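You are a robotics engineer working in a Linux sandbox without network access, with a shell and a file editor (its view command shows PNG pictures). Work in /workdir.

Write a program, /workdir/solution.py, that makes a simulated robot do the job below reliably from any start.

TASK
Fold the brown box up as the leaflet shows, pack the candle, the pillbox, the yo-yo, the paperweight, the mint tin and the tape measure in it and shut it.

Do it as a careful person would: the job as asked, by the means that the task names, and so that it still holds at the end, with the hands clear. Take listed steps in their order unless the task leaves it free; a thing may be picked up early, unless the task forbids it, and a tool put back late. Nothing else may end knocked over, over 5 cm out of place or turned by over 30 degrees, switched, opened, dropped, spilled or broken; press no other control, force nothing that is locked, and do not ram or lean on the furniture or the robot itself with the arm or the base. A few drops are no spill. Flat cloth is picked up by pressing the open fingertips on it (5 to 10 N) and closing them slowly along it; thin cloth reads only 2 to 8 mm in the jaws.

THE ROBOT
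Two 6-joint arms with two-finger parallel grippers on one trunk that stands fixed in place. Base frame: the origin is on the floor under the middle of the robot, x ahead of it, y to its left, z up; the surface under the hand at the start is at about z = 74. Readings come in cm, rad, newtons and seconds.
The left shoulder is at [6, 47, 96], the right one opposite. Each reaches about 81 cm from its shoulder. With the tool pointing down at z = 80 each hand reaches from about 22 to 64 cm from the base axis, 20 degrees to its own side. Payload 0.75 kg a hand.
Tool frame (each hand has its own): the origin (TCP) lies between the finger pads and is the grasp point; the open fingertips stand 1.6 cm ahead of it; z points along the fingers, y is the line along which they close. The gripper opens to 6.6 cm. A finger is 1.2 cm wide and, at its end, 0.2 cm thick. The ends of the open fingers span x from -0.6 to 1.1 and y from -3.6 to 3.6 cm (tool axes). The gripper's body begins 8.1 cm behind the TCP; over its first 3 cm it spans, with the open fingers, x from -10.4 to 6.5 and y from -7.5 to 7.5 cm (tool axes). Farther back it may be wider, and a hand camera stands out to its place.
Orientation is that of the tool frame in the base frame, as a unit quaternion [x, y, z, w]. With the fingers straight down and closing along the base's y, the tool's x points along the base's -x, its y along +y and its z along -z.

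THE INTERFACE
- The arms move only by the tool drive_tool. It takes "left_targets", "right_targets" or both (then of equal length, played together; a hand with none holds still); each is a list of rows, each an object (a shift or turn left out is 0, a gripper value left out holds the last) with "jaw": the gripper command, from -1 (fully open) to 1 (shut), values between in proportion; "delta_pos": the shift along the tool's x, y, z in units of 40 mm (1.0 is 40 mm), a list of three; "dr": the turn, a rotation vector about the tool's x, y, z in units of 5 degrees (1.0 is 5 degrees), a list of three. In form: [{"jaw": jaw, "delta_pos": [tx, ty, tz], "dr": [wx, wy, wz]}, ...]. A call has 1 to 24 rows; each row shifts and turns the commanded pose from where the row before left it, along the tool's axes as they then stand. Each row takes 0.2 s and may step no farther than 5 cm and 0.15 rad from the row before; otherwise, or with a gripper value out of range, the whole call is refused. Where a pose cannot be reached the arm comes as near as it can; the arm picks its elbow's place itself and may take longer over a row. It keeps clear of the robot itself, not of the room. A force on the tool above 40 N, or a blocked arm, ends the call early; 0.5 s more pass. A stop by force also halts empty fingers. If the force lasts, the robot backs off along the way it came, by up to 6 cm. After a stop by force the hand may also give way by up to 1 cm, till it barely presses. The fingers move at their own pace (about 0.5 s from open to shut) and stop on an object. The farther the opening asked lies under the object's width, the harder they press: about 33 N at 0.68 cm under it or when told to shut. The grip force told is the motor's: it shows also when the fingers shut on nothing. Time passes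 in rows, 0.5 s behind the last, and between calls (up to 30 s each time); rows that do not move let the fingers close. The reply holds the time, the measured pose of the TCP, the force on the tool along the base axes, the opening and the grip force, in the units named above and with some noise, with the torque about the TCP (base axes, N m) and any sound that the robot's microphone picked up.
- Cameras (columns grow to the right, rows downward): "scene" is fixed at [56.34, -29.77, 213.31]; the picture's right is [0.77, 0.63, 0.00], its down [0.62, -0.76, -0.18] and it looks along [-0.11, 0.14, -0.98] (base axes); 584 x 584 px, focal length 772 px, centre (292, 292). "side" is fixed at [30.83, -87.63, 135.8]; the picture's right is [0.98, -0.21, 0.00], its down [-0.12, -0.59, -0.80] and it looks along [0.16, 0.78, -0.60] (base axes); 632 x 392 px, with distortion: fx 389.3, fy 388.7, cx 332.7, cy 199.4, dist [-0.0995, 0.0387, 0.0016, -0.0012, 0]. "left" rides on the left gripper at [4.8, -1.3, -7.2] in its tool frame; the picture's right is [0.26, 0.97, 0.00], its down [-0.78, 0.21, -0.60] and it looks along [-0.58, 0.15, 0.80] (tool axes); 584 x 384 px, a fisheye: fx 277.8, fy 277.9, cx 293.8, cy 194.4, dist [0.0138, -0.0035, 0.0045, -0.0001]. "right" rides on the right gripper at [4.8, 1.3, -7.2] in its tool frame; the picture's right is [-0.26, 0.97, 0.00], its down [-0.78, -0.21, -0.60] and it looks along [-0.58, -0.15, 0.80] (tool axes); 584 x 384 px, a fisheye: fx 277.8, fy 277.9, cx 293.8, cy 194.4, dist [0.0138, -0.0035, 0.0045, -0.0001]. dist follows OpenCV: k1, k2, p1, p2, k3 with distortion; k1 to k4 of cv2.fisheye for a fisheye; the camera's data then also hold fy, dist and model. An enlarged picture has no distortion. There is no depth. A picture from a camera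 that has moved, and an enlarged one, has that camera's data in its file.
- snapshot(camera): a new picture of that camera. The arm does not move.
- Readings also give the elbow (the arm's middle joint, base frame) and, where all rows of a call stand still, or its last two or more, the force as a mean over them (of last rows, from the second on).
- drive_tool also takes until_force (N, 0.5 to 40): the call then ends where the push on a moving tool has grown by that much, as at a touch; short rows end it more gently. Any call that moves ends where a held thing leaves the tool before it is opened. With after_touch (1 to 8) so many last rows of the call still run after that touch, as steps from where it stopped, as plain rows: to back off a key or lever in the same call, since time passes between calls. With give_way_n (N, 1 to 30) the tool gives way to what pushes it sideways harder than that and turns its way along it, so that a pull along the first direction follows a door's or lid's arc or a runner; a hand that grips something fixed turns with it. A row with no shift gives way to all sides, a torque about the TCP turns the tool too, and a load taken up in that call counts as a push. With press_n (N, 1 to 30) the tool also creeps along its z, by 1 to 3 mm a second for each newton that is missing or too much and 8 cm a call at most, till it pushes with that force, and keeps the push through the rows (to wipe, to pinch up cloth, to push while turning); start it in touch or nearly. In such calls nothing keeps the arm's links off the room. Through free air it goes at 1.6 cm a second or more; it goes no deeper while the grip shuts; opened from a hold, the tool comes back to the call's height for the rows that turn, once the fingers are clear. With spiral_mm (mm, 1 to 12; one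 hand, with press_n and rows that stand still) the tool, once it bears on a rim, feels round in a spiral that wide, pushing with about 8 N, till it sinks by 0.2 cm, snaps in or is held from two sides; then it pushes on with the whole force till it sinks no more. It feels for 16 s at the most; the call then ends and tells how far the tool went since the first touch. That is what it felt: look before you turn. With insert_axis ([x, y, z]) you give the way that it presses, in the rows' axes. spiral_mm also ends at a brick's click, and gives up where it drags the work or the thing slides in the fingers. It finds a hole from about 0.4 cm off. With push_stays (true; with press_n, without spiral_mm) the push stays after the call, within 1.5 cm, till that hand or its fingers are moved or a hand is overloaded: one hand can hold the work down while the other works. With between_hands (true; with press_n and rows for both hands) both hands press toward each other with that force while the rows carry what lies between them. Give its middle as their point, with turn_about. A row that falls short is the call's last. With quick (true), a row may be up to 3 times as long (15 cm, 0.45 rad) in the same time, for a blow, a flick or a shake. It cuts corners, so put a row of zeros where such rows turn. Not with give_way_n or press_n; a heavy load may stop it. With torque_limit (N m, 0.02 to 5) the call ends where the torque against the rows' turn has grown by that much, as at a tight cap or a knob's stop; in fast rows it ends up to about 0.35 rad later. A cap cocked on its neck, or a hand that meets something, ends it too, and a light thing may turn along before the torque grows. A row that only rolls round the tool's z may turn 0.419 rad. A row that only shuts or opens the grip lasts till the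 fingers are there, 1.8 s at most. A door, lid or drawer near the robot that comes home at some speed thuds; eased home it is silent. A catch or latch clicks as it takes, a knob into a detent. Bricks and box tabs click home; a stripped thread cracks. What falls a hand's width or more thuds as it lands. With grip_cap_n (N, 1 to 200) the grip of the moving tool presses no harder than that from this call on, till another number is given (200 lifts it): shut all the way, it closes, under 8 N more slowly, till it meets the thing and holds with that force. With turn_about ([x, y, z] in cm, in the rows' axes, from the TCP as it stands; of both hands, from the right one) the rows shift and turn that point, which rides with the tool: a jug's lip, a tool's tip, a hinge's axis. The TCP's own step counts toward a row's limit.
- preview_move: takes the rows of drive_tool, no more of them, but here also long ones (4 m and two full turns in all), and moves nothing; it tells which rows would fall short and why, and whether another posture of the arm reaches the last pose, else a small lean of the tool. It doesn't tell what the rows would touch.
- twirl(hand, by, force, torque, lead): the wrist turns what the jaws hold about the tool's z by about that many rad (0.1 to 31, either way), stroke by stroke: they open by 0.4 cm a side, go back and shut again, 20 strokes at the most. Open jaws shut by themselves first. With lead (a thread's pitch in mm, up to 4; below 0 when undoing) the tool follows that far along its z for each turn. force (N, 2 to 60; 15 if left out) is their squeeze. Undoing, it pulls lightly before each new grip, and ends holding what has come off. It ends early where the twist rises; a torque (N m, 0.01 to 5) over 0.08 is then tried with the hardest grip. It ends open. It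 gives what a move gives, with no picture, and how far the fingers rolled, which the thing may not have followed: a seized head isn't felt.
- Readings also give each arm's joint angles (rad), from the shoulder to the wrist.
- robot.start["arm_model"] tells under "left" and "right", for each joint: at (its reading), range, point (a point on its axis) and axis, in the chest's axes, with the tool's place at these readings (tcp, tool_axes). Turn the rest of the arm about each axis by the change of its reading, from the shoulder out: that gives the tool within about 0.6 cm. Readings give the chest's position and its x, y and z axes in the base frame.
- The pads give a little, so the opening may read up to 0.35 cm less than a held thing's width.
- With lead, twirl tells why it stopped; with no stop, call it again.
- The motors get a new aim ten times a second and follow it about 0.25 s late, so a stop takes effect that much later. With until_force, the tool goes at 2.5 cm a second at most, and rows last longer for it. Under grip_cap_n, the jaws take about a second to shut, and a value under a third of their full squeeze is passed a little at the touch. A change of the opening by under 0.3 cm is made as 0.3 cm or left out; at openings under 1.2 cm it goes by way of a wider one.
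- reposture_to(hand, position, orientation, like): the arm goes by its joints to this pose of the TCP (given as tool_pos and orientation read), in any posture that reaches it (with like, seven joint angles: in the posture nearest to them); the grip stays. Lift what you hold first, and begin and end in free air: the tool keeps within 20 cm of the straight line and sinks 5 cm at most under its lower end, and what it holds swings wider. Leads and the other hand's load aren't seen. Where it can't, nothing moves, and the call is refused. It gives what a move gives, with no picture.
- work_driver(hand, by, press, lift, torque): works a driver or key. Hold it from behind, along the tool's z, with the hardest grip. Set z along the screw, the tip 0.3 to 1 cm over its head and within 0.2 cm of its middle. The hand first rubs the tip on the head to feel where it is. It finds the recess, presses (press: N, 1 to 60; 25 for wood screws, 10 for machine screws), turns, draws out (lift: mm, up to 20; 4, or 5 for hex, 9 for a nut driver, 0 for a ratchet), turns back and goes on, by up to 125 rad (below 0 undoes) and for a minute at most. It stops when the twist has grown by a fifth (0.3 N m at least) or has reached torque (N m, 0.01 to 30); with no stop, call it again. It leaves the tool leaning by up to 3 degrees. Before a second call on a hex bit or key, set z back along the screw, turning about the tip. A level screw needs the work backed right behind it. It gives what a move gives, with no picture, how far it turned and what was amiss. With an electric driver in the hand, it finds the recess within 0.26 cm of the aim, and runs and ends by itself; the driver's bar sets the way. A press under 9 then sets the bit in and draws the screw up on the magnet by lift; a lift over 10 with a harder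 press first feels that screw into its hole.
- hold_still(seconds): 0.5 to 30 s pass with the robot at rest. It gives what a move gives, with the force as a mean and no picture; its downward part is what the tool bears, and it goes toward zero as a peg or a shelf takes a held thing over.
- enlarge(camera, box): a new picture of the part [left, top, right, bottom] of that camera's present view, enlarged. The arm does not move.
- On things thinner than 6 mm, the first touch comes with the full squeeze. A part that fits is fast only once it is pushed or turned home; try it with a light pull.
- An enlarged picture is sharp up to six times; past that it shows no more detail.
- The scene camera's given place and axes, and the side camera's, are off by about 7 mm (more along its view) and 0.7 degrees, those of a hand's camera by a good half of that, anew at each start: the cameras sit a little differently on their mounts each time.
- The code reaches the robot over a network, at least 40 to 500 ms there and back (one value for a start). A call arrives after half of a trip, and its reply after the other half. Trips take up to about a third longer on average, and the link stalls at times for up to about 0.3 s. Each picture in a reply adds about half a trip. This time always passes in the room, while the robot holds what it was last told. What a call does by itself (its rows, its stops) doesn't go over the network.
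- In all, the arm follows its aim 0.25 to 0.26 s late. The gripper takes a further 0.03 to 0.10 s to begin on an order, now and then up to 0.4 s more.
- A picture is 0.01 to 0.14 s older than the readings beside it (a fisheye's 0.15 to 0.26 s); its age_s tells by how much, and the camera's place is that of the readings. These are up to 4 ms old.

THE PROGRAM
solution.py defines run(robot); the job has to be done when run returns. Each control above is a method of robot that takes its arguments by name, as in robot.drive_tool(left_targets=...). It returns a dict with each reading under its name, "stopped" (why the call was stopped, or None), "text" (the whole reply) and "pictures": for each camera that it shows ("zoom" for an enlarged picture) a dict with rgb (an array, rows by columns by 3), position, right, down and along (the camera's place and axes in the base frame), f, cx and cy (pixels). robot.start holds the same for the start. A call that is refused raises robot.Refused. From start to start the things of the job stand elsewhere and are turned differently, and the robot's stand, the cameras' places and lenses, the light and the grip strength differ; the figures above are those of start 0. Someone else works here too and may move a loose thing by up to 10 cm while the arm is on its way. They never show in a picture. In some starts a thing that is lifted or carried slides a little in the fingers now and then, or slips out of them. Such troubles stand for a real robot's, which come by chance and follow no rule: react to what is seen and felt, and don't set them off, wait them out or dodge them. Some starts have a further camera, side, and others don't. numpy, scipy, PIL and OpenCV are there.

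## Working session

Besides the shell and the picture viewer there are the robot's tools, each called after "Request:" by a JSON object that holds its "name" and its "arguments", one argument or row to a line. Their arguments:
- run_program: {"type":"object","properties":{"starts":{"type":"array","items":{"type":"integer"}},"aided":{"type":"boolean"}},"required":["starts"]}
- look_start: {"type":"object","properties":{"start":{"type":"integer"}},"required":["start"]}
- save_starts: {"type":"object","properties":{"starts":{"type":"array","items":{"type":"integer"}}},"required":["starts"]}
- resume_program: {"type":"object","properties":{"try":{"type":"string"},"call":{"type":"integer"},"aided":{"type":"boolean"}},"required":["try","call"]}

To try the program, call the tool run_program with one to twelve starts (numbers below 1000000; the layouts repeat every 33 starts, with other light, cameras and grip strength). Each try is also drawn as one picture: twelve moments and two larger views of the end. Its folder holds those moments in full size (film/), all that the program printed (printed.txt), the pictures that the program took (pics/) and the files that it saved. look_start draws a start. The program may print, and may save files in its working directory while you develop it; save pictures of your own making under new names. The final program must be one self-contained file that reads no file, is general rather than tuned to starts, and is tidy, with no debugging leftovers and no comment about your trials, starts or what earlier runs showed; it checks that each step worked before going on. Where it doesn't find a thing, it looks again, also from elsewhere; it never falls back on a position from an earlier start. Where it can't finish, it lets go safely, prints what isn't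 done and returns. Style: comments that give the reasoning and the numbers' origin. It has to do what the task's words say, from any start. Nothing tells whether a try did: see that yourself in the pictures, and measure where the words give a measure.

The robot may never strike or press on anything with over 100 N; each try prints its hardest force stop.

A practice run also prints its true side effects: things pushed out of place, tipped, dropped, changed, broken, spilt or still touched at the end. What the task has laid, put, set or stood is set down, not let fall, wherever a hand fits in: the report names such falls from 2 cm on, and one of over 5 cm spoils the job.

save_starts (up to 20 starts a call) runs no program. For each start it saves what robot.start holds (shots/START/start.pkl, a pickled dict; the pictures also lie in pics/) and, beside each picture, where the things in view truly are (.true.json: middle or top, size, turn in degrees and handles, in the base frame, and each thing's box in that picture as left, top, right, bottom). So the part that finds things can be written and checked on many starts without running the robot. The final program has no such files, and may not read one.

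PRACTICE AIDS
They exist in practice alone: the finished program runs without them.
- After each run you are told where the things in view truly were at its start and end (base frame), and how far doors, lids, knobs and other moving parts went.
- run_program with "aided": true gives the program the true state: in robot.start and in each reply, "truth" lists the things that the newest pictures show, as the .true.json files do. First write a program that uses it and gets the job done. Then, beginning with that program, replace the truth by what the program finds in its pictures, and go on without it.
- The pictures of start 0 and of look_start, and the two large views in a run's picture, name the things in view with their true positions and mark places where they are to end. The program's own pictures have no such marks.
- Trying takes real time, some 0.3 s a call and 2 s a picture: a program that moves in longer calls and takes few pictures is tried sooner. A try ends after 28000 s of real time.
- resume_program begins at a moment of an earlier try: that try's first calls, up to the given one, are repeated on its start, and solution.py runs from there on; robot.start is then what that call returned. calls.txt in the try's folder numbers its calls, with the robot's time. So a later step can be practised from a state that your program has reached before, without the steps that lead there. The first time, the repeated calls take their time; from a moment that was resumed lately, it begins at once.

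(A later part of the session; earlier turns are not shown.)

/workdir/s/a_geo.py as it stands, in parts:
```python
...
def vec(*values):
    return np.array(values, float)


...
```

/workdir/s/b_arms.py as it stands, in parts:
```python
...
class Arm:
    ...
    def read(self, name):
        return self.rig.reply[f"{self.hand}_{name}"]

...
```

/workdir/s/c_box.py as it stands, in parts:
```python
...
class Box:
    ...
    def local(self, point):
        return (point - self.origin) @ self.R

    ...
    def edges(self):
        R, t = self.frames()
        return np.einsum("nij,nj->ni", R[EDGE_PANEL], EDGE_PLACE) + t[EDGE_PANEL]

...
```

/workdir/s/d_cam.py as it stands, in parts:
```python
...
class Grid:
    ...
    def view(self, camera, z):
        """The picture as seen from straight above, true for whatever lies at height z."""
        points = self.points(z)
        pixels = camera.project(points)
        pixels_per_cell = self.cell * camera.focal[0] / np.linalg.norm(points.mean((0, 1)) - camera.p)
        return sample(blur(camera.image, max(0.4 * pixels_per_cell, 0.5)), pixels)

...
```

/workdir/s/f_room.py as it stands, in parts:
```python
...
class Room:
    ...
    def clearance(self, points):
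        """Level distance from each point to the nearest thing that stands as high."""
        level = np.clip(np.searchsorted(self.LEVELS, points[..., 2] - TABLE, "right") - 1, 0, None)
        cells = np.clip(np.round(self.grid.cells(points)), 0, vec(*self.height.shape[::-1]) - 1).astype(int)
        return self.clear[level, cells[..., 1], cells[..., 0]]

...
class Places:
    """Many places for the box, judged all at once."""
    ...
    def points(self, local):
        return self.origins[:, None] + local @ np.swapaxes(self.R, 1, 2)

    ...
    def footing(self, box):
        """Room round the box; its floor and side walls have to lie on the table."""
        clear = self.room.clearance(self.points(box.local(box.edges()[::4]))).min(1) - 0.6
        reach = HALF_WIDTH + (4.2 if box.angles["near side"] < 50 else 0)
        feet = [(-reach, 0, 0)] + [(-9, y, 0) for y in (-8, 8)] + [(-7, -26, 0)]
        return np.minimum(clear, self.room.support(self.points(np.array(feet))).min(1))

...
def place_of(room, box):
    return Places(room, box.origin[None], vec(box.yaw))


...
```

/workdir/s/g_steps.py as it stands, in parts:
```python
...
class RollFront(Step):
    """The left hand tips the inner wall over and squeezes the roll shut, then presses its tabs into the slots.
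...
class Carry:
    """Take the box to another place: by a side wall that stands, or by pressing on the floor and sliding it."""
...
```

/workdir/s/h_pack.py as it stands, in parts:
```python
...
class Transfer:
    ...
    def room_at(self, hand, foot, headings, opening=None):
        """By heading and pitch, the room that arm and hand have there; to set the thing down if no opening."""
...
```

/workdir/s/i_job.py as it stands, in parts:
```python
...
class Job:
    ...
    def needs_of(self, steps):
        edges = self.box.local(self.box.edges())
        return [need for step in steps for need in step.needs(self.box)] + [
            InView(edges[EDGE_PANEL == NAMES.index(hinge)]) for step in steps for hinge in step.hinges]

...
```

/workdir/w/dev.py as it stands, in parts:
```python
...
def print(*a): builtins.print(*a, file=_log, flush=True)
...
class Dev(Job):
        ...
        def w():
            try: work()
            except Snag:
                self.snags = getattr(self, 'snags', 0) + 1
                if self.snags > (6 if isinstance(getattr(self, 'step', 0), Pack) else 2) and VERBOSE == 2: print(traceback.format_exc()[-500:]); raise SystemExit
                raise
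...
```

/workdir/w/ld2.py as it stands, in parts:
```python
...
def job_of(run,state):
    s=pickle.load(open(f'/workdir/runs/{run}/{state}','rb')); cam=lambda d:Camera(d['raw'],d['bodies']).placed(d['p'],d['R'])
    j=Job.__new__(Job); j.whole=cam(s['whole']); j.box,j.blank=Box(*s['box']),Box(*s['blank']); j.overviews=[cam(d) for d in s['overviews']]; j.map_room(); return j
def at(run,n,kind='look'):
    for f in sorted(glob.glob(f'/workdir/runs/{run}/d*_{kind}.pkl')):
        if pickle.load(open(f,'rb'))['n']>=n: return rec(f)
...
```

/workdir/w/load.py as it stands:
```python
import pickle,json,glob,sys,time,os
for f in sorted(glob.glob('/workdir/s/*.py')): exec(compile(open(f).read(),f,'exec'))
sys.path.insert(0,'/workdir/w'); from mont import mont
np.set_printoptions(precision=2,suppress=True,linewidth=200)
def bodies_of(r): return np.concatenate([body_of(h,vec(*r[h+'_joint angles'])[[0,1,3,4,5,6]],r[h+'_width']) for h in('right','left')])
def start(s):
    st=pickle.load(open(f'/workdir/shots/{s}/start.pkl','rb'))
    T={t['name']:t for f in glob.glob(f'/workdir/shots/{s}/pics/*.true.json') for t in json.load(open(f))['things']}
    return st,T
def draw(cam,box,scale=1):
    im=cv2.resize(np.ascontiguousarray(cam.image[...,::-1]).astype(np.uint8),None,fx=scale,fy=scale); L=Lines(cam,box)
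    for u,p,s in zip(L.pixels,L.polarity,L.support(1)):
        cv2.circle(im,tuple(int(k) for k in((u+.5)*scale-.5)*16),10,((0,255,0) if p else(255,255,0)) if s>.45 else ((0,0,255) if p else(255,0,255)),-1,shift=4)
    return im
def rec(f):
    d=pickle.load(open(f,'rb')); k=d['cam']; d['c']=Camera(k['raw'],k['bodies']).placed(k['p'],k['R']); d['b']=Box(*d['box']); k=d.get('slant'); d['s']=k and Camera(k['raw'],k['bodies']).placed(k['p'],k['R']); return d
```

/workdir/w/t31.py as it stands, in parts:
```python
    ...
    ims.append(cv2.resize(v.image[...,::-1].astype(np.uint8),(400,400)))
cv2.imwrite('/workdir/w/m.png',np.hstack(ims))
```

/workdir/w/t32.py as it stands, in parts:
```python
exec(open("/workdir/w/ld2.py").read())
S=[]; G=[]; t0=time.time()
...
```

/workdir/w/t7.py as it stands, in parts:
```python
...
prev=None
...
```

```bash
cd /workdir; for n in 143 151; do echo == $n; tail -45 runs/102_start$n/out.txt | cut -c1-200; done; for d in runs/102_*; do echo $d $(grep -c Stopped $d/out.txt) $(grep -c "Giving" $d/out.txt) $(tail -1 $d/out.txt | cut -c1-100); done
```

```text
== 143
  look 611 t1092 [ 36.7 -23.8] 8 F50 ffe67 ns71 nfe68
STEP 611 rolling the inner wall into its slots
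  carry to [ 38. -12.] 12.0
  look 622 t1127 [ 37.7 -12.3] 12 F42 fs78 ffe75
   way l -6 0.7
   STOP 640 row 1 (left hand): the held thing left the tool; the comman
   way l (10, -1) 2.1
    659 heard: click, click
  look 665 t1206 [ 37.7 -12.6] 12 F90
STEP 665 folding the far wing
   way r (-1, -10, 45) 0.5
  look 687 t1249 [ 38.8 -12.4] 12 fw0
   way r (-1, -10, 45) 0.4
  look 708 t1289 [ 40.  -12.2] 13 fw0
   way r (-1, -10, 45) 0.2
  look 731 t1333 [ 39.2 -12.3] 12 fw3
   way r (-1, -10, 45) 0.4
  look 752 t1374 [ 38.7 -12.3] 10 fw8
   way r (-1, -10, 45) 0.6
  look 774 t1415 [ 38.2 -12.3] 9 fbe64 fw10
   way r (-1, -10, 45) 0.9
   STOP 791 row 2 (right hand): the held thing left the tool; the comma
  look 797 t1457 [ 37.8 -12.1] 7 fbe60 fw15
   way r (-1, -10, 45) 1.2
  look 819 t1498 [ 37.4 -12.1] 5 fw16
   way r (-1, -10, 45) 1.4
   STOP 835 row 2 (right hand): the held thing left the tool; the comma
  look 840 t1538 [ 37.1 -11.9] 3 fw16
   way r (-1, -10, 45) 1.6
   STOP 855 row 2 (right hand): the held thing left the tool; the comma
  look 860 t1576 [ 36.7 -11.8] 1 fw16
   way r (-1, -10, 45) 1.9
  look 877 t1611 [ 36.4 -11.7] -1 fw15
   way r (-1, -10, 45) 2.0
   STOP 891 row 2 (right hand): the held thing left the tool; the comma
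  look 896 t1648 [ 36.2 -11.7] -2 fw15
   way r (-1, -10, 45) 2.2
  look 916 t1685 [ 36.1 -11.4] -5 fw15
   way r (-1, -10, 45) 2.5
   STOP 929 row 2 (right hand): the held thing left the tool; the comma
  look 934 t1720 [ 35.9 -11.2] -6 fw15
   way r (-1, -10, 45) 2.6
   STOP 950 row 2 (right hand): the held thing left the tool; the comma
  look 955 t1758 [ 35.7 -11.1] -8 fbe54 fw10
Giving up: folding the far wing does not take. Not done: folding the far wing, folding the near wing, folding the tuck, squaring the back ears, raising the back wall, packing the candle, the pillbox, 
== 151
  look 241 t360 [ 42.4 -19.4] -16 fs66
  carry to [ 45. -20.] -16.0
  look 255 t387 [ 44.8 -19.7] -16 
  look 276 t420 [ 41.2 -19. ] -14 fs76
  carry to [ 45. -20.] -16.0
  look 288 t446 [ 44.9 -19.9] -16 
  look 310 t479 [ 41.7 -19.2] -15 fs80
STEP 310 turning the near front ear in
  carry to [ 46. -21.] -20.0
  look 322 t505 [ 46.  -20.7] -20 
   way r (4, 24, 1) 0.9
  look 342 t534 [ 46.2 -20.1] -21 ns80 nfe66
STEP 342 turning the near back ear in
  look 362 t566 [ 46.  -19.7] -21 ns78 nbe60
STEP 362 turning the far back ear in
   way r (0, 24, -1) 0.9
  look 385 t608 [ 46.2 -19.7] -20 fs74 fbe62
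STEP 385 turning the far front ear in
  carry to [ 41. -26.] 12.0
  look 398 t639 [ 41.  -25.7] 11 fs82
  look 421 t676 [ 40.9 -26. ] 12 fs69 ffe63
STEP 421 folding the wall top
   STOP 441 row 2 (right hand): the held thing left the tool; the comma
  look 447 t724 [ 40.9 -26.5] 13 T15
STEP 447 raising the front wall
  carry to [ 42. -21.] 32.0
  look 461 t754 [ 42.  -20.8] 31 fs81
   way l (-40, -8) 0.1
  look 484 t806 [ 42.2 -20.7] 31 F32 T34 fs73 ffe66 ns72 nfe72
STEP 484 rolling the inner wall into its slots
  carry to [ 41. -17.] 4.0
  look 496 t840 [ 41.1 -17.1] 4 fs80 ffe75
   way l -12 -3.6
Stopped (a pose is out of the left arm's reach); looking again.
  look 518 t876 [ 41.2 -17.2] 4 F44 T6 ns86 nfe80
   way l -12 -3.6
Stopped (a pose is out of the left arm's reach); looking again.
  look 541 t914 [ 41.  -17.3] 4 F42
   way l -12 -3.6
Stopped (a pose is out of the left arm's reach); looking again.
  look 561 t948 [ 40.9 -17.5] 4 F44
   way l -12 -3.7
Stopped (a pose is out of the left arm's reach); looking again.
  look 584 t986 [ 40.7 -17.7] 4 F42 T12
Giving up: rolling the inner wall into its slots does not take. Not done: rolling the inner wall into its slots, folding the far wing, folding the near wing, folding the tuck, squaring the back ears, 
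runs/102_start131 4 0 look 1109 t2134 [ 38.8 -11.3] 7 B92 L86 K68 fbe84 fw84 nbe84 nw78
runs/102_start133 2 0 look 992 t1751 [ 37.2 -11. ] 4 B88
runs/102_start137 1 0 look 1035 t1839 [ 37. -10.9] 5 B87 fbe82 fw82 nbe86 nw96
runs/102_start138 0 0 look 1020 t1859 [ 37.1 -11.2] 5 B88
runs/102_start139 1 0 look 1061 t2055 [ 37.1 -11.5] 6 B87 K92 fbe104 nbe82 nw78
runs/102_start141 1 0 look 1159 t2435 [ 37. -10.] 8 B87 K64 fbe82 fw82 nbe102 nw76
runs/102_start143 0 1 Giving up: folding the far wing does not take. Not done: folding the far wing, folding the near wing
runs/102_start144 5 0 look 1093 t1916 [ 36.3 -12.3] -3 B88
runs/102_start146 2 0 look 1058 t2230 [ 38.6 -11.6] 7 B87 K82 fbe104 nbe100 nw94
runs/102_start147 0 0 look 1165 t2026 [40.9 -9. ] 4 B88
runs/102_start150 1 0 look 1037 t1800 [ 39.9 -11.4] 9 B87 K98 fbe104 fw84 nbe96 nw80
runs/102_start151 5 1 Giving up: rolling the inner wall into its slots does not take. Not done: rolling the inner wall int
```

```bash
cd /workdir; sed -n '/packing/,$p' runs/102_start146/out.txt | cut -c1-160 | tail -42; grep -h Stopped runs/102_*/out.txt | sort | uniq -c; awk '$1>=665 && $1<=712' runs/102_start143/trace.txt | cut -c1-130
```

```text
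  look 814 t1677 [ 38.8 -11.3] 7 
  things cand[-6.6 -3. ] pill[-6.3  3.2] yo-y pape mint tape
  move 815 yo-yo left [44.3 29.3] -> [32.   1.8] pitch 0 
     seen [0. 0.] w 4.86
  look 835 t1723 [ 38.8 -11.3] 7 
  things cand[-6.6 -3. ] pill[-6.3  3.2] yo-y pape mint tape
  move 837 yo-yo right [31.7  2. ] -> [ 38.5 -15.3] pitch 0 packs
     seen [ 0.12 -0.  ] w 4.82
  look 859 t1773 [ 38.8 -11.3] 7 K63
  things cand[-6.6 -3. ] pill[-6.4  3. ] yo-y[-0.6 -4. ] pape mint tape
  move 860 paperweight left [44.3 20.4] -> [34.   2.2] pitch 0 
     seen [0.12 0.  ] w 4.46
  look 881 t1819 [ 38.8 -11.3] 7 
  things cand[-6.6 -3.2] pill[-6.4  3. ] yo-y[-0.6 -4. ] pape mint tape
  move 883 paperweight right [34.   2.1] -> [37.8 -8.5] pitch 0 packs
     seen [0. 0.] w 4.45
  look 905 t1872 [ 38.8 -11.3] 7 
  things cand[-6.6 -3. ] pill[-6.4  3. ] yo-y[-0.6 -4. ] pape[-1.   2.7] mint tape
  move 906 mint tin left [53.2 29.5] -> [30.2  4. ] pitch 0 
     seen [0. 0.] w 4.13
  look 928 t1919 [ 38.8 -11.3] 7 
  things cand[-6.6 -3. ] pill[-6.4  3. ] yo-y[-0.6 -4. ] pape[-1.   2.8] mint tape
  move 930 mint tin right [30.4  3.8] -> [ 45.1 -13.8] pitch 0 packs
     seen [0. 0.] w 4.12
  look 953 t1972 [ 38.8 -11.3] 7 
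  things cand[-6.6 -3. ] pill[-6.4  3. ] yo-y[-0.6 -4. ] pape[-1.   2.8] mint[ 5.5 -3.1] tape
  move 954 tape measure left [53.3 20.5] -> [32.1  3.8] pitch 0 
Stopped (the grip on the tape measure is amiss); looking again.
  look 969 t2002 [ 38.8 -11.3] 7 
  things cand[-6.6 -3.2] pill[-6.4  3. ] yo-y[-0.6 -4. ] pape[-1.   2.8] mint[ 5.5 -3.1] tape
  move 972 tape measure left [53.2 20.7] -> [30.2  3.9] pitch 0 
     seen [0.12 0.12] w 4.86
  look 994 t2057 [ 38.8 -11.3] 7 
  things cand[-6.6 -3. ] pill[-6.4  3. ] yo-y[-0.6 -4. ] pape[-1.   2.8] mint[ 5.5 -3.1] tape
  move 996 tape measure right [30.1  3.8] -> [44.5 -7.6] pitch 0 packs
     seen [-0.25  0.12] w 4.84
  look 1020 t2111 [ 38.8 -11.3] 7 
  things cand[-6.6 -3. ] pill[-6.4  3. ] yo-y[-0.6 -4. ] pape[-1.   2.8] mint[ 5.5 -3.1] tape[5.9 3. ]
  look 1023 t2111 [ 38.8 -11.3] 7 
STEP 1023 shutting the lid
   way l (1, -4) 0.9
  look 1058 t2230 [ 38.6 -11.6] 7 B87 K82 fbe104 nbe100 nw94
      5 Stopped (a pose is out of the left arm's reach); looking again.
      1 Stopped (something is in the way); looking again.
      5 Stopped (the candle is not where it was); looking again.
      3 Stopped (the force on the tool passed its limit at 40 N); looking again.
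      2 Stopped (the grip on the tape measure is amiss); looking again.
      2 Stopped (the held thing left the tool); looking again.
      3 Stopped (the right hand fell short); looking again.
      1 Stopped (the tape measure is not where it was); looking again.
666 1217 r 20 Q [ 10.95 -22.48   9.  ] e [-0.14 -0.04  0.09] F [-13.  -5.   1.] p0 w5.9/5.89 f0.1 way [ 1  1 -1 -1 -1  1] t [ 0. -
667 1218 r 3 Q [ 10.95 -22.48   7.25] e [-0.09 -0.1   0.02] F [1. 1. 4.] p0 w5.9/5.89 f0.0 way [ 1  1  1 -1 -1  1] t [ 0. -0. -0.]
669 1220 r 3  [ 10.95 -22.38   0.84] e [-0.1  -0.13 -0.01] F [3. 1. 4.] p0 w5.9/5.89 f0.0 way [ 1  1  1 -1 -1  1] t [ 0. -0. -0.]
670 1222 r 1  [ 10.95 -22.38   0.84] e [-0.1  -0.02 -0.04] F [-13.  -5.   2.] p0 w5.9/5.89 f0.0 way [ 1  1 -1 -1  1  1] t [ 0.1  0
671 1222 r 1  [ 10.95 -22.38   0.84] e [ 0.02 -0.01 -0.  ] F [-14.  -6.   2.] p0 w5.9/5.89 f0.0 way [ 1  1 -1  0  1  0] t [ 0.1  0
672 1224 r 2  [ 10.95 -22.48   0.25] e [ 0.17  0.1  -0.04] F [4. 2. 8.] p5 w5.9/5.89 f0.2 way [-1  1  0 -1 -1  1] t [ 0.1  0.1 -0.
673 1225 r 2  [ 10.95 -22.48   0.25] e [ 0.18  0.09 -0.04] F [-8. -3. 12.] p13 w5.9/5.89 f0.1 way [-1  1  0 -1 -1  1] t [ 0.1  0.1
674 1226 r 2  [ 10.95 -22.48   0.25] e [ 0.19  0.08 -0.04] F [-7. -3. 23.] p25 w5.9/5.89 f0.2 way [-1  1  0 -1 -1  1] t [ 0.1  0.1
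675 1227 r 2  [ 10.95 -22.48   0.25] e [ 0.19  0.08 -0.04] F [ 5.  3. 24.] p28 w5.9/5.89 f0.3 way [-1  1  0 -1 -1  1] t [ 0.1  0.1
676 1228 r 2  [ 10.95 -22.48   0.25] e [ 0.19  0.08 -0.03] F [-4. -2. 26.] p31 w5.9/5.89 f0.5 way [-1  1  0 -1 -1  1] t [ 0.1  0.1
677 1229 r 2  [ 10.95 -22.48   0.25] e [ 0.2   0.08 -0.02] F [-12.  -4.  23.] p31 w5.9/5.89 f0.1 way [-1  1 -1  0  1  0] t [ 0.1  
678 1231 r 2  [ 10.95 -22.48   0.25] e [ 0.19  0.08 -0.02] F [-4. -2. 24.] p31 w5.9/5.89 f0.0 way [-1  1  0  0  0  0] t [ 0.1  0.1
679 1236 r 2  [ 10.95 -22.48   0.25] e [ 0.24  0.06 -0.04] F [-8. -3. 24.] p31 w0.0/5.09 f9.0 way [-1  1  0  0  0  0] t [ 0.1  0.1
680 1238 r 3  [ 10.95 -22.48   0.59] e [ 0.22  0.05 -0.07] F [12.  5. 25.] p31 w0.0/5.05 f10.1 way [ 1  1  1 -1 -1  1] t [ 0.1  0.
681 1240 r 4  [ 10.88 -22.48   1.05] e [-0.82  0.08 -0.47] F [-5. -1. 26.] p31 w0.0/2.32 f2.0 way [ 1  1  1 -1 -1  1] t [ 0.1  0.1
682 1242 r 2  [ 10.88 -22.48   1.55] e [-0.38  0.22 -0.08] F [ 3.  1. -7.] p0 w0.0/0.0 f21.9 way [ 1 -1  1  1  1 -1] t [ 0.1  0.1 
683 1243 r 4  [ 12.91 -22.38   1.59] e [-0.01  0.06  0.03] F [-12.  -5.   3.] p0 w6.6/6.57 f0.0 way [-1  1 -1  1  1 -1] t [ 0.1  0
684 1248 r 20 Q [ -4.29 -33.82  16.61] e [ 0.08 -0.03  0.15] F [11. -2. -3.] p0 w6.6/6.57 f0.0 way [-1 -1  1  1  1 -1] t [ 0.1  0.
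685 1249 r 3 Q [ -5.79 -33.98  18.  ] e [0.12 0.09 0.1 ] F [10. -2. -3.] p0 w6.6/6.57 f0.0 way [-1 -1  1  1  1 -1] t [ 0.1  0.  -0
688 1257 r 20 Q [ 10.14 -23.58   9.39] e [-0.07  0.11 -0.14] F [-14.  -5.   1.] p0 w5.9/5.89 f0.1 way [ 1  1 -1 -1 -1  1] t [ 0.  
689 1259 r 4 Q [ 10.95 -22.48   7.25] e [-0.06  0.2   0.12] F [2. 1. 4.] p0 w5.9/5.89 f0.1 way [ 1  1  1 -1 -1  1] t [ 0.  0. -0.]
691 1261 r 3  [ 10.95 -22.38   0.84] e [-0.05  0.11  0.16] F [4. 1. 4.] p0 w5.9/5.89 f0.1 way [ 1  1  1 -1 -1  1] t [ 0.  0. -0.]
692 1262 r 1  [ 10.95 -22.38   0.84] e [-0.02 -0.01 -0.1 ] F [-14.  -5.   4.] p0 w5.9/5.89 f0.1 way [ 0  1 -1 -1 -1  0] t [ 0.1 -0
693 1263 r 1  [ 10.95 -22.38   0.84] e [ 0.05 -0.04 -0.01] F [-9. -4. -1.] p0 w5.9/5.89 f0.0 way [ 0  0 -1 -1  1  0] t [ 0.1 -0.  
694 1264 r 2  [ 10.95 -22.48   0.25] e [ 0.05 -0.02 -0.03] F [-12.  -5.   9.] p5 w5.9/5.85 f0.0 way [-1  1  0 -1 -1  0] t [ 0.1 -0
695 1265 r 2  [ 10.95 -22.48   0.25] e [ 0.08 -0.01 -0.04] F [-3. -0. 16.] p13 w5.9/5.81 f0.0 way [-1  1  0 -1 -1  0] t [ 0.1 -0. 
696 1266 r 2  [ 10.95 -22.48   0.25] e [ 0.1  -0.02 -0.05] F [ 3.  2. 22.] p23 w5.9/5.78 f0.0 way [-1  1  0 -1 -1  0] t [ 0.1 -0. 
697 1267 r 2  [ 10.95 -22.48   0.25] e [ 0.09 -0.03 -0.06] F [ 5.  2. 26.] p28 w5.9/5.78 f0.2 way [-1  1  0 -1 -1  0] t [ 0.1 -0. 
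698 1269 r 2  [ 10.95 -22.48   0.26] e [ 0.1  -0.03 -0.05] F [-14.  -4.  23.] p28 w5.9/5.78 f0.0 way [-1  1 -1  0  1 -1] t [ 0.1 -
699 1270 r 2  [ 10.95 -22.48   0.26] e [ 0.1  -0.03 -0.05] F [-13.  -4.  22.] p28 w5.9/5.78 f0.1 way [-1  1 -1  0  1 -1] t [ 0.1 -
700 1276 r 2  [ 10.95 -22.48   0.26] e [ 0.27 -0.05 -0.05] F [-6. -2. 21.] p28 w0.0/5.09 f9.9 way [-1  1 -1  0  1 -1] t [ 0.1 -0. 
701 1278 r 3  [ 10.95 -22.48   0.59] e [ 0.22 -0.05 -0.06] F [14.  6. 24.] p28 w0.0/5.02 f10.0 way [ 1  1  1 -1 -1  1] t [ 0.1 -0.
702 1280 r 4  [ 10.88 -22.48   1.05] e [-0.75 -0.03 -0.49] F [-6. -1. 25.] p28 w0.0/2.09 f2.3 way [ 1  1  1 -1 -1  1] t [ 0.1 -0. 
703 1281 r 2  [ 10.88 -22.48   1.55] e [-0.44 -0.24 -0.38] F [ 7.  3. -7.] p0 w0.0/0.0 f22.0 way [ 1 -1  1  1  1 -1] t [ 0.1 -0.  
704 1282 r 4  [ 12.91 -22.38   1.59] e [ 0.01 -0.31 -0.08] F [-13.  -4.   3.] p0 w6.6/6.61 f0.1 way [-1  1 -1  1  1 -1] t [ 0.1 -0
705 1287 r 20 Q [ -4.81 -33.69  16.16] e [ 0.13 -0.06  0.07] F [12. -2. -3.] p0 w6.6/6.61 f0.1 way [-1 -1  1  1  1 -1] t [ 0.1 -0.
706 1289 r 4 Q [ -7.24 -33.85  18.  ] e [ 0.08 -0.08  0.17] F [10. -4. -2.] p0 w6.6/6.61 f0.0 way [-1 -1  1  1  1 -1] t [ 0.1 -0. 
709 1297 r 20 Q [  8.55 -25.41  10.17] e [-0.24  0.1  -0.04] F [-14.  -4.   1.] p0 w5.9/5.89 f0.0 way [ 1  1 -1 -1  1  1] t [ 0. -
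710 1299 r 6 Q [ 10.95 -22.48   7.25] e [-0.03  0.06  0.  ] F [3. 1. 4.] p0 w5.9/5.89 f0.0 way [ 1  1  1 -1 -1  1] t [ 0. -0. -0.]
712 1301 r 3  [ 10.95 -22.38   0.84] e [-0.08 -0.05  0.23] F [4. 1. 3.] p0 w5.9/5.89 f0.0 way [ 1  1  1 -1 -1  1] t [ 0. -0. -0.]
```

```bash
cd /workdir; cat > w/t33.py <<'E'
exec(open("/workdir/w/ld2.py").read())
run='102_start151'; j=job_of(run,'state_484.pkl')
for n in (484,496,518):
    j.box=at(run,n)['b']; st=RollFront(); needs=j.needs_of([st]); c=Carry(j.room,j.box); here=place_of(j.room,j.box)
    print(n,j.box.origin,j.box.yaw,[round(k.room_at(here)[0],1) for k in needs],here.footing(j.box),list(c.need.ways))
    for x,y,yaw in ((41,-11,4),(41,-13,4),(41,-15,4),(42,-10,8),(43,-10,-8),(43,-11,-4),(41,-12,0)):
        p=Places(j.room,np.array([[x,y,74.]]),vec(yaw)); e=p.points(j.box.local(j.box.edges()[::4]))[0]; cl=j.room.clearance(e)
        print('  ',x,y,yaw,[round(k.room_at(p)[0],1) for k in needs+[c.need]],p.footing(j.box).round(1),e[cl.argmin()],cl.min())
h=j.room.height; im=cv2.applyColorMap(np.clip(h*25,0,255).astype(np.uint8),cv2.COLORMAP_JET); v=j.room.grid.view(j.overviews[-1],74)[...,::-1].astype(np.uint8)
cv2.imwrite('/workdir/w/m.png',cv2.resize(np.hstack([v,cv2.addWeighted(v,.5,im,.5,0)])[::-1],None,fx=2.4,fy=2.4))
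E
python3 w/t33.py
```

```text
484 [ 42.18 -20.74  74.  ] 31.372609704736906 [np.float64(4.4), np.float64(-9.0), np.float32(48.5)] [0.33] [('grip', 'far', -1), ('grip', 'far', 1), ('grip', 'near', -1), ('grip', 'near', 1)]
   41 -11 4 [np.float64(4.3), np.float64(-5.3), np.float32(48.5), np.float64(3.2)] [-4.3] [45.36  3.98 81.32] -3.6787598
   41 -13 4 [np.float64(4.3), np.float64(-5.6), np.float32(48.5), np.float64(3.2)] [-2.9] [47.73  2.02 81.04] -2.31752
   41 -15 4 [np.float64(4.3), np.float64(-5.6), np.float32(48.5), np.float64(3.6)] [-1.] [47.73  0.02 81.04] -0.4
   42 -10 8 [np.float64(5.6), np.float64(-4.4), np.float32(48.5), np.float64(4.1)] [-5.9] [45.31  5.25 81.32] -5.27876
   43 -10 -8 [np.float64(4.0), np.float64(-9.2), np.float32(48.5), np.float64(5.1)] [-5.] [44.33  4.47 81.04] -4.4
   43 -11 -4 [np.float64(5.2), np.float64(-10.0), np.float32(48.5), np.float64(5.2)] [-4.2] [47.04  3.27 81.04] -3.6000001
   41 -12 0 [np.float64(4.1), np.float64(-6.6), np.float32(48.5), np.float64(3.3)] [-3.2] [46.4   2.64 81.32] -2.6362798
496 [ 41.13 -17.11  74.  ] 3.95957975085812 [np.float64(4.4), np.float64(-3.6), np.float32(48.5)] [1.] [('grip', 'far', -1), ('grip', 'far', 1), ('grip', 'near', -1), ('grip', 'near', 1)]
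   41 -11 4 [np.float64(4.3), np.float64(-5.3), np.float32(48.5), np.float64(3.2)] [-5.1] [45.33  4.41 80.99] -4.47876
   41 -13 4 [np.float64(4.3), np.float64(-5.6), np.float32(48.5), np.float64(3.2)] [-3.2] [47.7   2.43 80.72] -2.6362798
   41 -15 4 [np.float64(4.3), np.float64(-5.6), np.float32(48.5), np.float64(3.8)] [-1.4] [47.7   0.43 80.72] -0.8
   42 -10 8 [np.float64(5.6), np.float64(-4.4), np.float32(48.5), np.float64(4.1)] [-6.3] [45.25  5.67 80.99] -5.67876
   43 -10 -8 [np.float64(4.0), np.float64(-9.2), np.float32(48.5), np.float64(5.1)] [-5.7] [40.22  5.61 80.99] -5.11504
   43 -11 -4 [np.float64(5.2), np.float64(-10.0), np.float32(48.5), np.float64(5.2)] [-4.6] [47.06  3.68 80.72] -4.0
   41 -12 0 [np.float64(4.1), np.float64(-6.6), np.float32(48.5), np.float64(3.3)] [-3.6] [46.4   3.07 80.99] -3.03628
518 [ 41.16 -17.17  74.  ] 4.087634571596886 [np.float64(4.4), np.float64(-3.6), np.float32(48.5)] [1.] [('grip', 'far', -1), ('grip', 'far', 1), ('grip', 'near', -1), ('grip', 'near', 1)]
   41 -11 4 [np.float64(4.3), np.float64(-5.3), np.float32(48.5), np.float64(3.7)] [-5.1] [45.32  4.65 81.29] -4.47876
   41 -13 4 [np.float64(4.3), np.float64(-5.6), np.float32(48.5), np.float64(3.7)] [-3.2] [47.69  2.61 81.05] -2.6362798
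   41 -15 4 [np.float64(4.3), np.float64(-5.6), np.float32(48.5), np.float64(3.8)] [-1.4] [47.69  0.61 81.05] -0.8
   42 -10 8 [np.float64(5.6), np.float64(-4.4), np.float32(48.5), np.float64(4.7)] [-6.3] [45.21  5.91 81.29] -5.67876
   43 -10 -8 [np.float64(4.0), np.float64(-9.2), np.float32(48.5), np.float64(5.7)] [-5.8] [38.4   6.11 81.29] -5.2000003
   43 -11 -4 [np.float64(5.2), np.float64(-10.0), np.float32(48.5), np.float64(5.7)] [-4.6] [47.08  3.86 81.05] -4.0
   41 -12 0 [np.float64(4.1), np.float64(-6.6), np.float32(48.5), np.float64(3.9)] [-4.] [46.4   3.31 81.29] -3.43628
```

View /workdir/w/m.png

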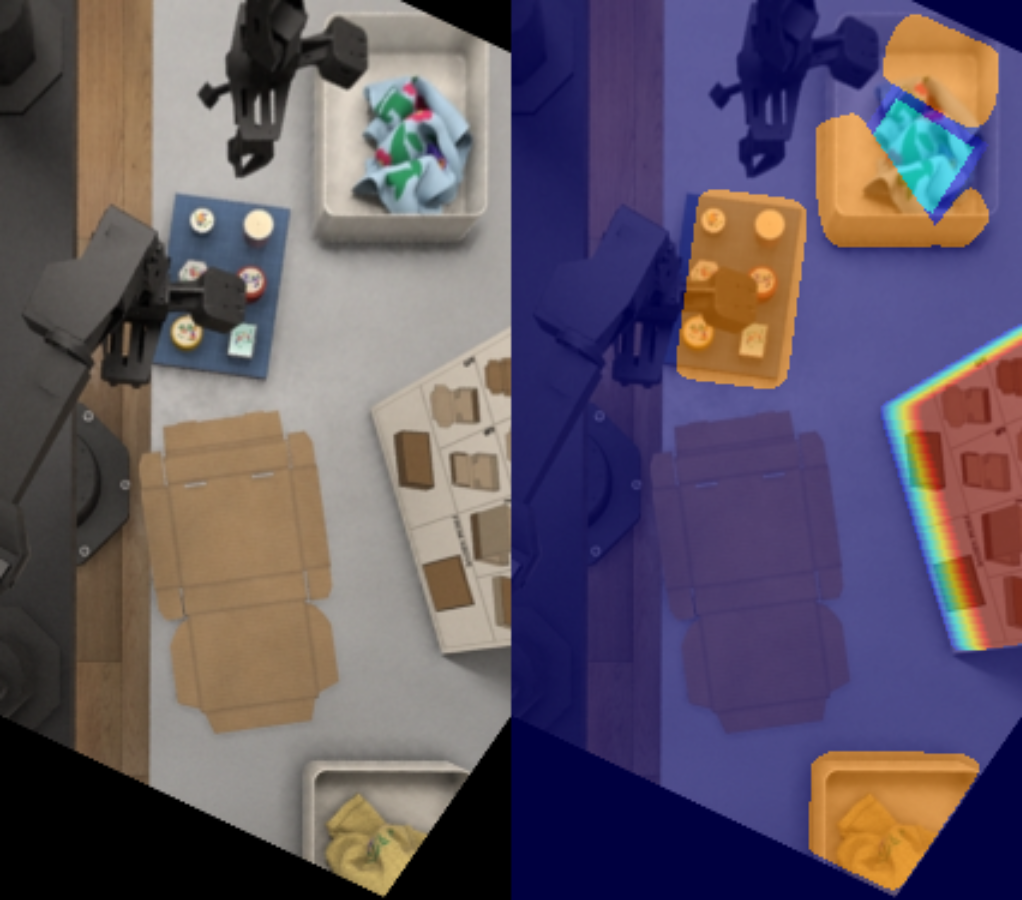

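```bash
cd /workdir; cat > w/t34.py <<'E'
import re,glob,sys,collections
tot=collections.defaultdict(list)
for d in sorted(sum((glob.glob(f'/workdir/runs/{k}_start*') for k in sys.argv[1:]),[])):
    out=open(d+'/out.txt').read(); line=d.split('_')[-1]
    for m in re.finditer(r'STEP (\d+) folding the ([a-z ]+)\n(.*?)(?=STEP|\Z)',out,re.S):
        h=m[2]; key={'tuck':'K','wall top':'T'}.get(h) or ''.join(w[0] for w in h.split())
        seq=[]; prev=''
        for l in m[3].split('\n'):
            if l.startswith('  look') and not prev.startswith('  carry'):
                a=re.search(rf'\b{key}(-?\d+)',l); seq.append(a[1] if a else '?')
            if l.startswith(('  look','  carry')): prev=l
        line+=f' | {key} '+','.join(seq); tot[key].append(len(seq))
    print(line)
for k,v in tot.items(): print(k,sorted(collections.Counter(v).items()))
E
python3 w/t34.py 090 098 102; awk '$1>=712 && $1<=860' runs/102_start143/trace.txt | grep -E "w0.0" | cut -c1-100
```

```text
start20 | ns 12,38,74,72,81 | fs 15,22,80 | T 3,3 | fw 10,44,92 | nw 9,0,3,18,82,93 | K 21,72
start21 | ns 12,26,44,76,80 | fs 9,16,42,78 | T 15,15 | fw 18,42,90 | nw 3,24,90 | K 22,24,56,66
start22 | ns 14,39,81 | fs 20,20,78 | T 12 | fw 8,90 | nw 0,0,92 | K 12,15,69
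start23 | fs 0,0,3,16,18,42,81 | ns 3,3,3,24,78 | T 18 | fw 0,3,8,10,14,15,15,15,12,22,96 | nw 3,9,90 | K 12,74
start24 | ns 12,42,81 | fs 14,15,42,75,76,78 | T 9
start25 | fs 12,21,76,80 | ns 6,14,16,24,45,80 | T 15 | fw 10,40,80,93 | nw 18,92 | K 12,74
start26 | ns 10,38,78 | fs 18,21,44,82 | T 10 | fw 14,93 | nw -6,88,94 | K 12,63
start27 | ns 0,10,34,80 | fs 8,18,78 | T 14 | fw 10,38,87,96 | nw 18,90 | K 9,38,64
start28 | ns 16,38,80 | fs 0,0,3,10,9,10,9,9,14,12,44,80 | T 10,12 | fw 8,24,24,86,96 | nw 0,16,94 | K 36,40,69
start29 | fs 14,24,66,82 | ns 16,44,80 | T 10 | fw 15,39,90 | nw 22,87,99 | K 26,74
start30 | fs 10,24,74,80 | ns 0,3,27,81 | T 10 | fw 12,15,15,15,33,86,96 | nw 0,0,22,90 | K 15,16,70
start31 | ns 20,39,81 | fs 8,22,75,80 | T 15 | fw 15,42,93 | nw 0,22,90 | K 30,75
start101 | ns 0,18,76,76 | fs 18,24,42,81 | T 8 | fw 15,42,84,93 | nw 18,93 | K 24,69
start103 | ns 15,39,78 | fs 14,18,24,24,45,75,80 | T 15 | fw 6,24,42,88,96 | nw 0,8,18,86,94 | K 27,32,72
start107 | ns 24,80 | fs 3,18,75,81 | T 21 | fw 6,32,90 | nw 30,93 | K 32,69
start109 | fs 8,18,54,75,81 | ns 12,28,80 | T 12 | fw 15,15,92 | nw 16,92 | K 15,72
start112 | ns -2,0,24,78 | fs 10,18,78 | T 3 | fw 0,10,14,14,18,44,87,94 | nw -3,15,92 | K 21,39,63
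start115 | fs 15,24,76,80 | ns 16,24,75,75,78 | T 12 | fw 9,15,16,16,16,22,14,51,94 | nw 6,18,90 | K 20,69
start116 | ns 20,40,78 | fs 18,24,50,80 | T 14 | fw 15,90 | nw 22,90 | K 14,69
start120 | ns 12,36,75,75,84 | fs 3,26,78 | T 20 | fw 16,92 | nw 28,88,96 | K 20,72
start123 | ns 10,33,78 | fs 13,24,58,70,75,78
start130 | ns 20,40,78 | fs 23,20,21,39,76,80
start32 | ns 9,36,81 | fs 9,28,78 | T 12 | fw 12,96 | nw 3,3,3,94 | K 16,68
start99 | ns 3,9,36,82 | fs 14,28,69,81 | T 15 | fw 0,3,8,15,15,14,21,24,24,93 | nw 6,21,92 | K 22,68
start131 | ns 3,6,24,76,77 | fs 14,21,51,78 | T 14 | fw 12,93 | nw 20,86,89,98 | K 12,75
start133 | ns 15,39,78 | fs 14,75,80 | T 18 | fw 12,48,86,93 | nw 15,92 | K 21,72
start137 | ns 15,36,76,78 | fs 14,21,33,75,78 | T 14 | fw 14,90 | nw 21,92 | K 9,74
start138 | ns 20,80 | fs 15,24,81 | T 12 | fw 10,44,88,96 | nw 0,12,92 | K 30,66
start139 | ns 13,36,76,75,84 | fs 9,15,81 | T 3,9 | fw 14,52,93 | nw 16,92 | K 18,72
start141 | fs 0,24,57,69,78 | ns 0,18,24,78 | T 9 | fw 15,33,86,94 | nw 12,90 | K 18,72
start143 | fs 0,3,12,16,75,80 | ns 0,0,0,8,8,6,20,30,80 | T 6 | fw 0,0,3,8,10,15,16,16,16,15,15,15,15,10
start144 | fs 6,22,80 | ns 21,80 | T 15 | fw 9,32,52,90 | nw 0,16,88,94 | K 34,34,64
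start146 | fs 15,21,78 | ns 14,40,82 | T 8,15 | fw 10,16,50,93 | nw 20,90 | K 10,72
start147 | ns 15,38,75,73,72,84 | fs 16,15,72,80 | T 15 | fw 15,21,88,96 | nw 18,90 | K 24,72
start150 | ns 20,39,82 | fs 23,33,76,80 | T 16 | fw 14,78,93 | nw 4,92 | K 27,24,72
start151 | ns 9,34,87 | fs 8,21,66,76,80 | T 15
ns [(2, 3), (3, 16), (4, 7), (5, 7), (6, 2), (9, 1)]
fs [(3, 11), (4, 14), (5, 4), (6, 4), (7, 2), (12, 1)]
T [(1, 29), (2, 5)]
fw [(2, 7), (3, 8), (4, 9), (5, 2), (7, 1), (8, 1), (9, 1), (10, 1), (11, 1), (14, 1)]
nw [(2, 13), (3, 12), (4, 4), (5, 1), (6, 1)]
K [(2, 22), (3, 8), (4, 1)]
722 1317 r 2  [ 10.95 -22.47   0.27] e [ 0.28  0.09 -0.04] F [ 4.  1. 23.] p30 w0.0/5.05 f9.7 way [-
723 1319 r 3  [ 10.95 -22.48   0.59] e [ 0.23  0.11 -0.03] F [18.  7. 22.] p30 w0.0/5.02 f10.9 way [
724 1321 r 4  [ 10.88 -22.48   1.05] e [ 0.11  0.07 -0.12] F [13.  4. 22.] p29 w0.0/4.14 f10.6 way [
725 1323 r 2  [ 10.77 -22.47   1.4 ] e [ 0.03  0.03 -0.32] F [ 9.  2. 19.] p29 w0.0/3.27 f16.6 way [
726 1324 r 3  [ 10.77 -22.47   1.9 ] e [-0.28  0.12 -0.05] F [10.  4. -7.] p0 w0.0/0.0 f21.9 way [ 1
743 1359 r 2  [ 10.95 -22.47   0.27] e [ 0.36 -0.07 -0.06] F [-5. -1. 22.] p28 w0.0/4.86 f9.8 way [-
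744 1361 r 3  [ 10.95 -22.48   0.58] e [ 0.32 -0.09 -0.05] F [13.  6. 24.] p28 w0.0/4.83 f9.4 way [ 
745 1363 r 4  [ 10.88 -22.48   1.03] e [ 0.31 -0.13 -0.11] F [10.  4. 19.] p28 w0.0/3.84 f8.8 way [ 
746 1364 r 2  [ 10.78 -22.47   1.37] e [ 0.15 -0.17 -0.32] F [16.  6. 17.] p28 w0.0/3.38 f14.7 way [
747 1366 r 2  [ 10.78 -22.47   1.87] e [-0.27 -0.11 -0.15] F [11.  5. -6.] p0 w0.0/0.0 f0.8 way [ 1 
765 1401 r 2  [ 10.95 -22.48   0.26] e [ 0.19  0.15 -0.03] F [ 6.  2. 25.] p31 w0.0/5.13 f10.4 way [
766 1402 r 3  [ 10.95 -22.48   0.59] e [ 0.12  0.18 -0.07] F [14.  5. 24.] p31 w0.0/5.09 f8.9 way [ 
767 1404 r 4  [ 10.88 -22.48   1.06] e [ 0.21  0.07 -0.18] F [16.  6. 17.] p31 w0.0/3.88 f9.4 way [ 
768 1405 r 2  [ 10.77 -22.47   1.42] e [-0.01 -0.01 -0.36] F [16.  6. 17.] p31 w0.0/3.38 f15.5 way [
769 1407 r 2  [ 10.77 -22.47   1.92] e [-0.14 -0.05 -0.06] F [ 9.  4. -6.] p0 w0.0/0.04 f0.0 way [ 1
787 1441 r 2  [ 10.95 -22.48   0.26] e [ 0.3   0.02 -0.06] F [-1.  1. 24.] p29 w0.0/4.98 f10.2 way [
788 1443 r 3  [ 10.95 -22.48   0.59] e [ 0.25 -0.   -0.07] F [13.  5. 24.] p29 w0.0/4.9 f10.6 way [ 
789 1445 r 4  [ 10.88 -22.48   1.04] e [ 0.21 -0.1  -0.21] F [13.  5. 18.] p29 w0.0/3.57 f8.4 way [ 
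790 1447 r 2  [ 10.77 -22.47   1.39] e [ 0.12 -0.13 -0.35] F [13.  4. 17.] p29 w0.0/3.31 f15.4 way [
791 1449 r 2  [ 10.77 -22.47   1.89] e [-0.21  0.06 -0.2 ] F [-4. -3.  0.] p0 w0.0/0.0 f12.9 way [ 1
792 1450 r 1  [ 10.77 -22.47   1.89] e [ 0.04 -0.02 -0.14] F [-2.  0. -6.] p0 w0.0/0.0 f12.7 way [-1
811 1485 r 2  [ 10.95 -22.48   0.25] e [ 0.31 -0.04 -0.05] F [-4. -1. 22.] p25 w0.0/4.94 f8.9 way [-
812 1487 r 3  [ 10.95 -22.48   0.59] e [ 0.25 -0.06 -0.07] F [10.  2. 22.] p25 w0.0/4.83 f8.6 way [ 
813 1489 r 4  [ 10.88 -22.48   1.04] e [ 0.3  -0.19 -0.25] F [13.  3. 16.] p25 w0.0/3.31 f15.9 way [
814 1490 r 2  [ 10.88 -22.48   1.54] e [-0.17 -0.12 -0.17] F [ 7.  2. -8.] p0 w0.0/0.08 f0.0 way [ 1
832 1525 r 2  [ 10.95 -22.47   0.27] e [ 0.38  0.15 -0.06] F [-2.  0. 20.] p30 w0.0/4.83 f8.5 way [-
833 1527 r 3  [ 10.95 -22.48   0.58] e [ 0.31  0.14 -0.08] F [15.  5. 20.] p30 w0.0/4.71 f11.5 way [
834 1529 r 4  [ 10.88 -22.48   1.02] e [ 0.28 -0.05 -0.22] F [13.  4. 17.] p30 w0.0/3.31 f15.9 way [
835 1531 r 2  [ 10.88 -22.48   1.52] e [-0.07 -0.04 -0.01] F [-3. -1. -0.] p0 w0.0/0.0 f21.4 way [ 1
836 1532 r 1  [ 10.88 -22.48   1.52] e [-0.07  0.06  0.01] F [ 9.  4. -5.] p0 w0.0/0.0 f21.9 way [ 1
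852 1564 r 2  [ 10.95 -22.48   0.25] e [ 0.12  0.09 -0.01] F [-0. -0. 24.] p31 w0.0/5.02 f9.9 way [-
853 1566 r 3  [ 10.95 -22.48   0.59] e [ 0.07  0.08 -0.12] F [ 4.  0. 24.] p31 w0.0/4.9 f10.5 way [ 
854 1568 r 4  [ 10.88 -22.48   1.05] e [ 0.23 -0.07 -0.23] F [11.  3. 18.] p31 w0.0/3.53 f8.0 way [ 
855 1569 r 2  [ 10.88 -22.48   1.55] e [-0.09  0.05  0.03] F [-2. -0.  0.] p0 w0.0/0.27 f0.0 way [ 1
856 1570 r 1  [ 10.88 -22.48   1.55] e [0.07 0.14 0.21] F [ 9.  4. -6.] p0 w0.0/0.0 f22.0 way [ 0 -1
```

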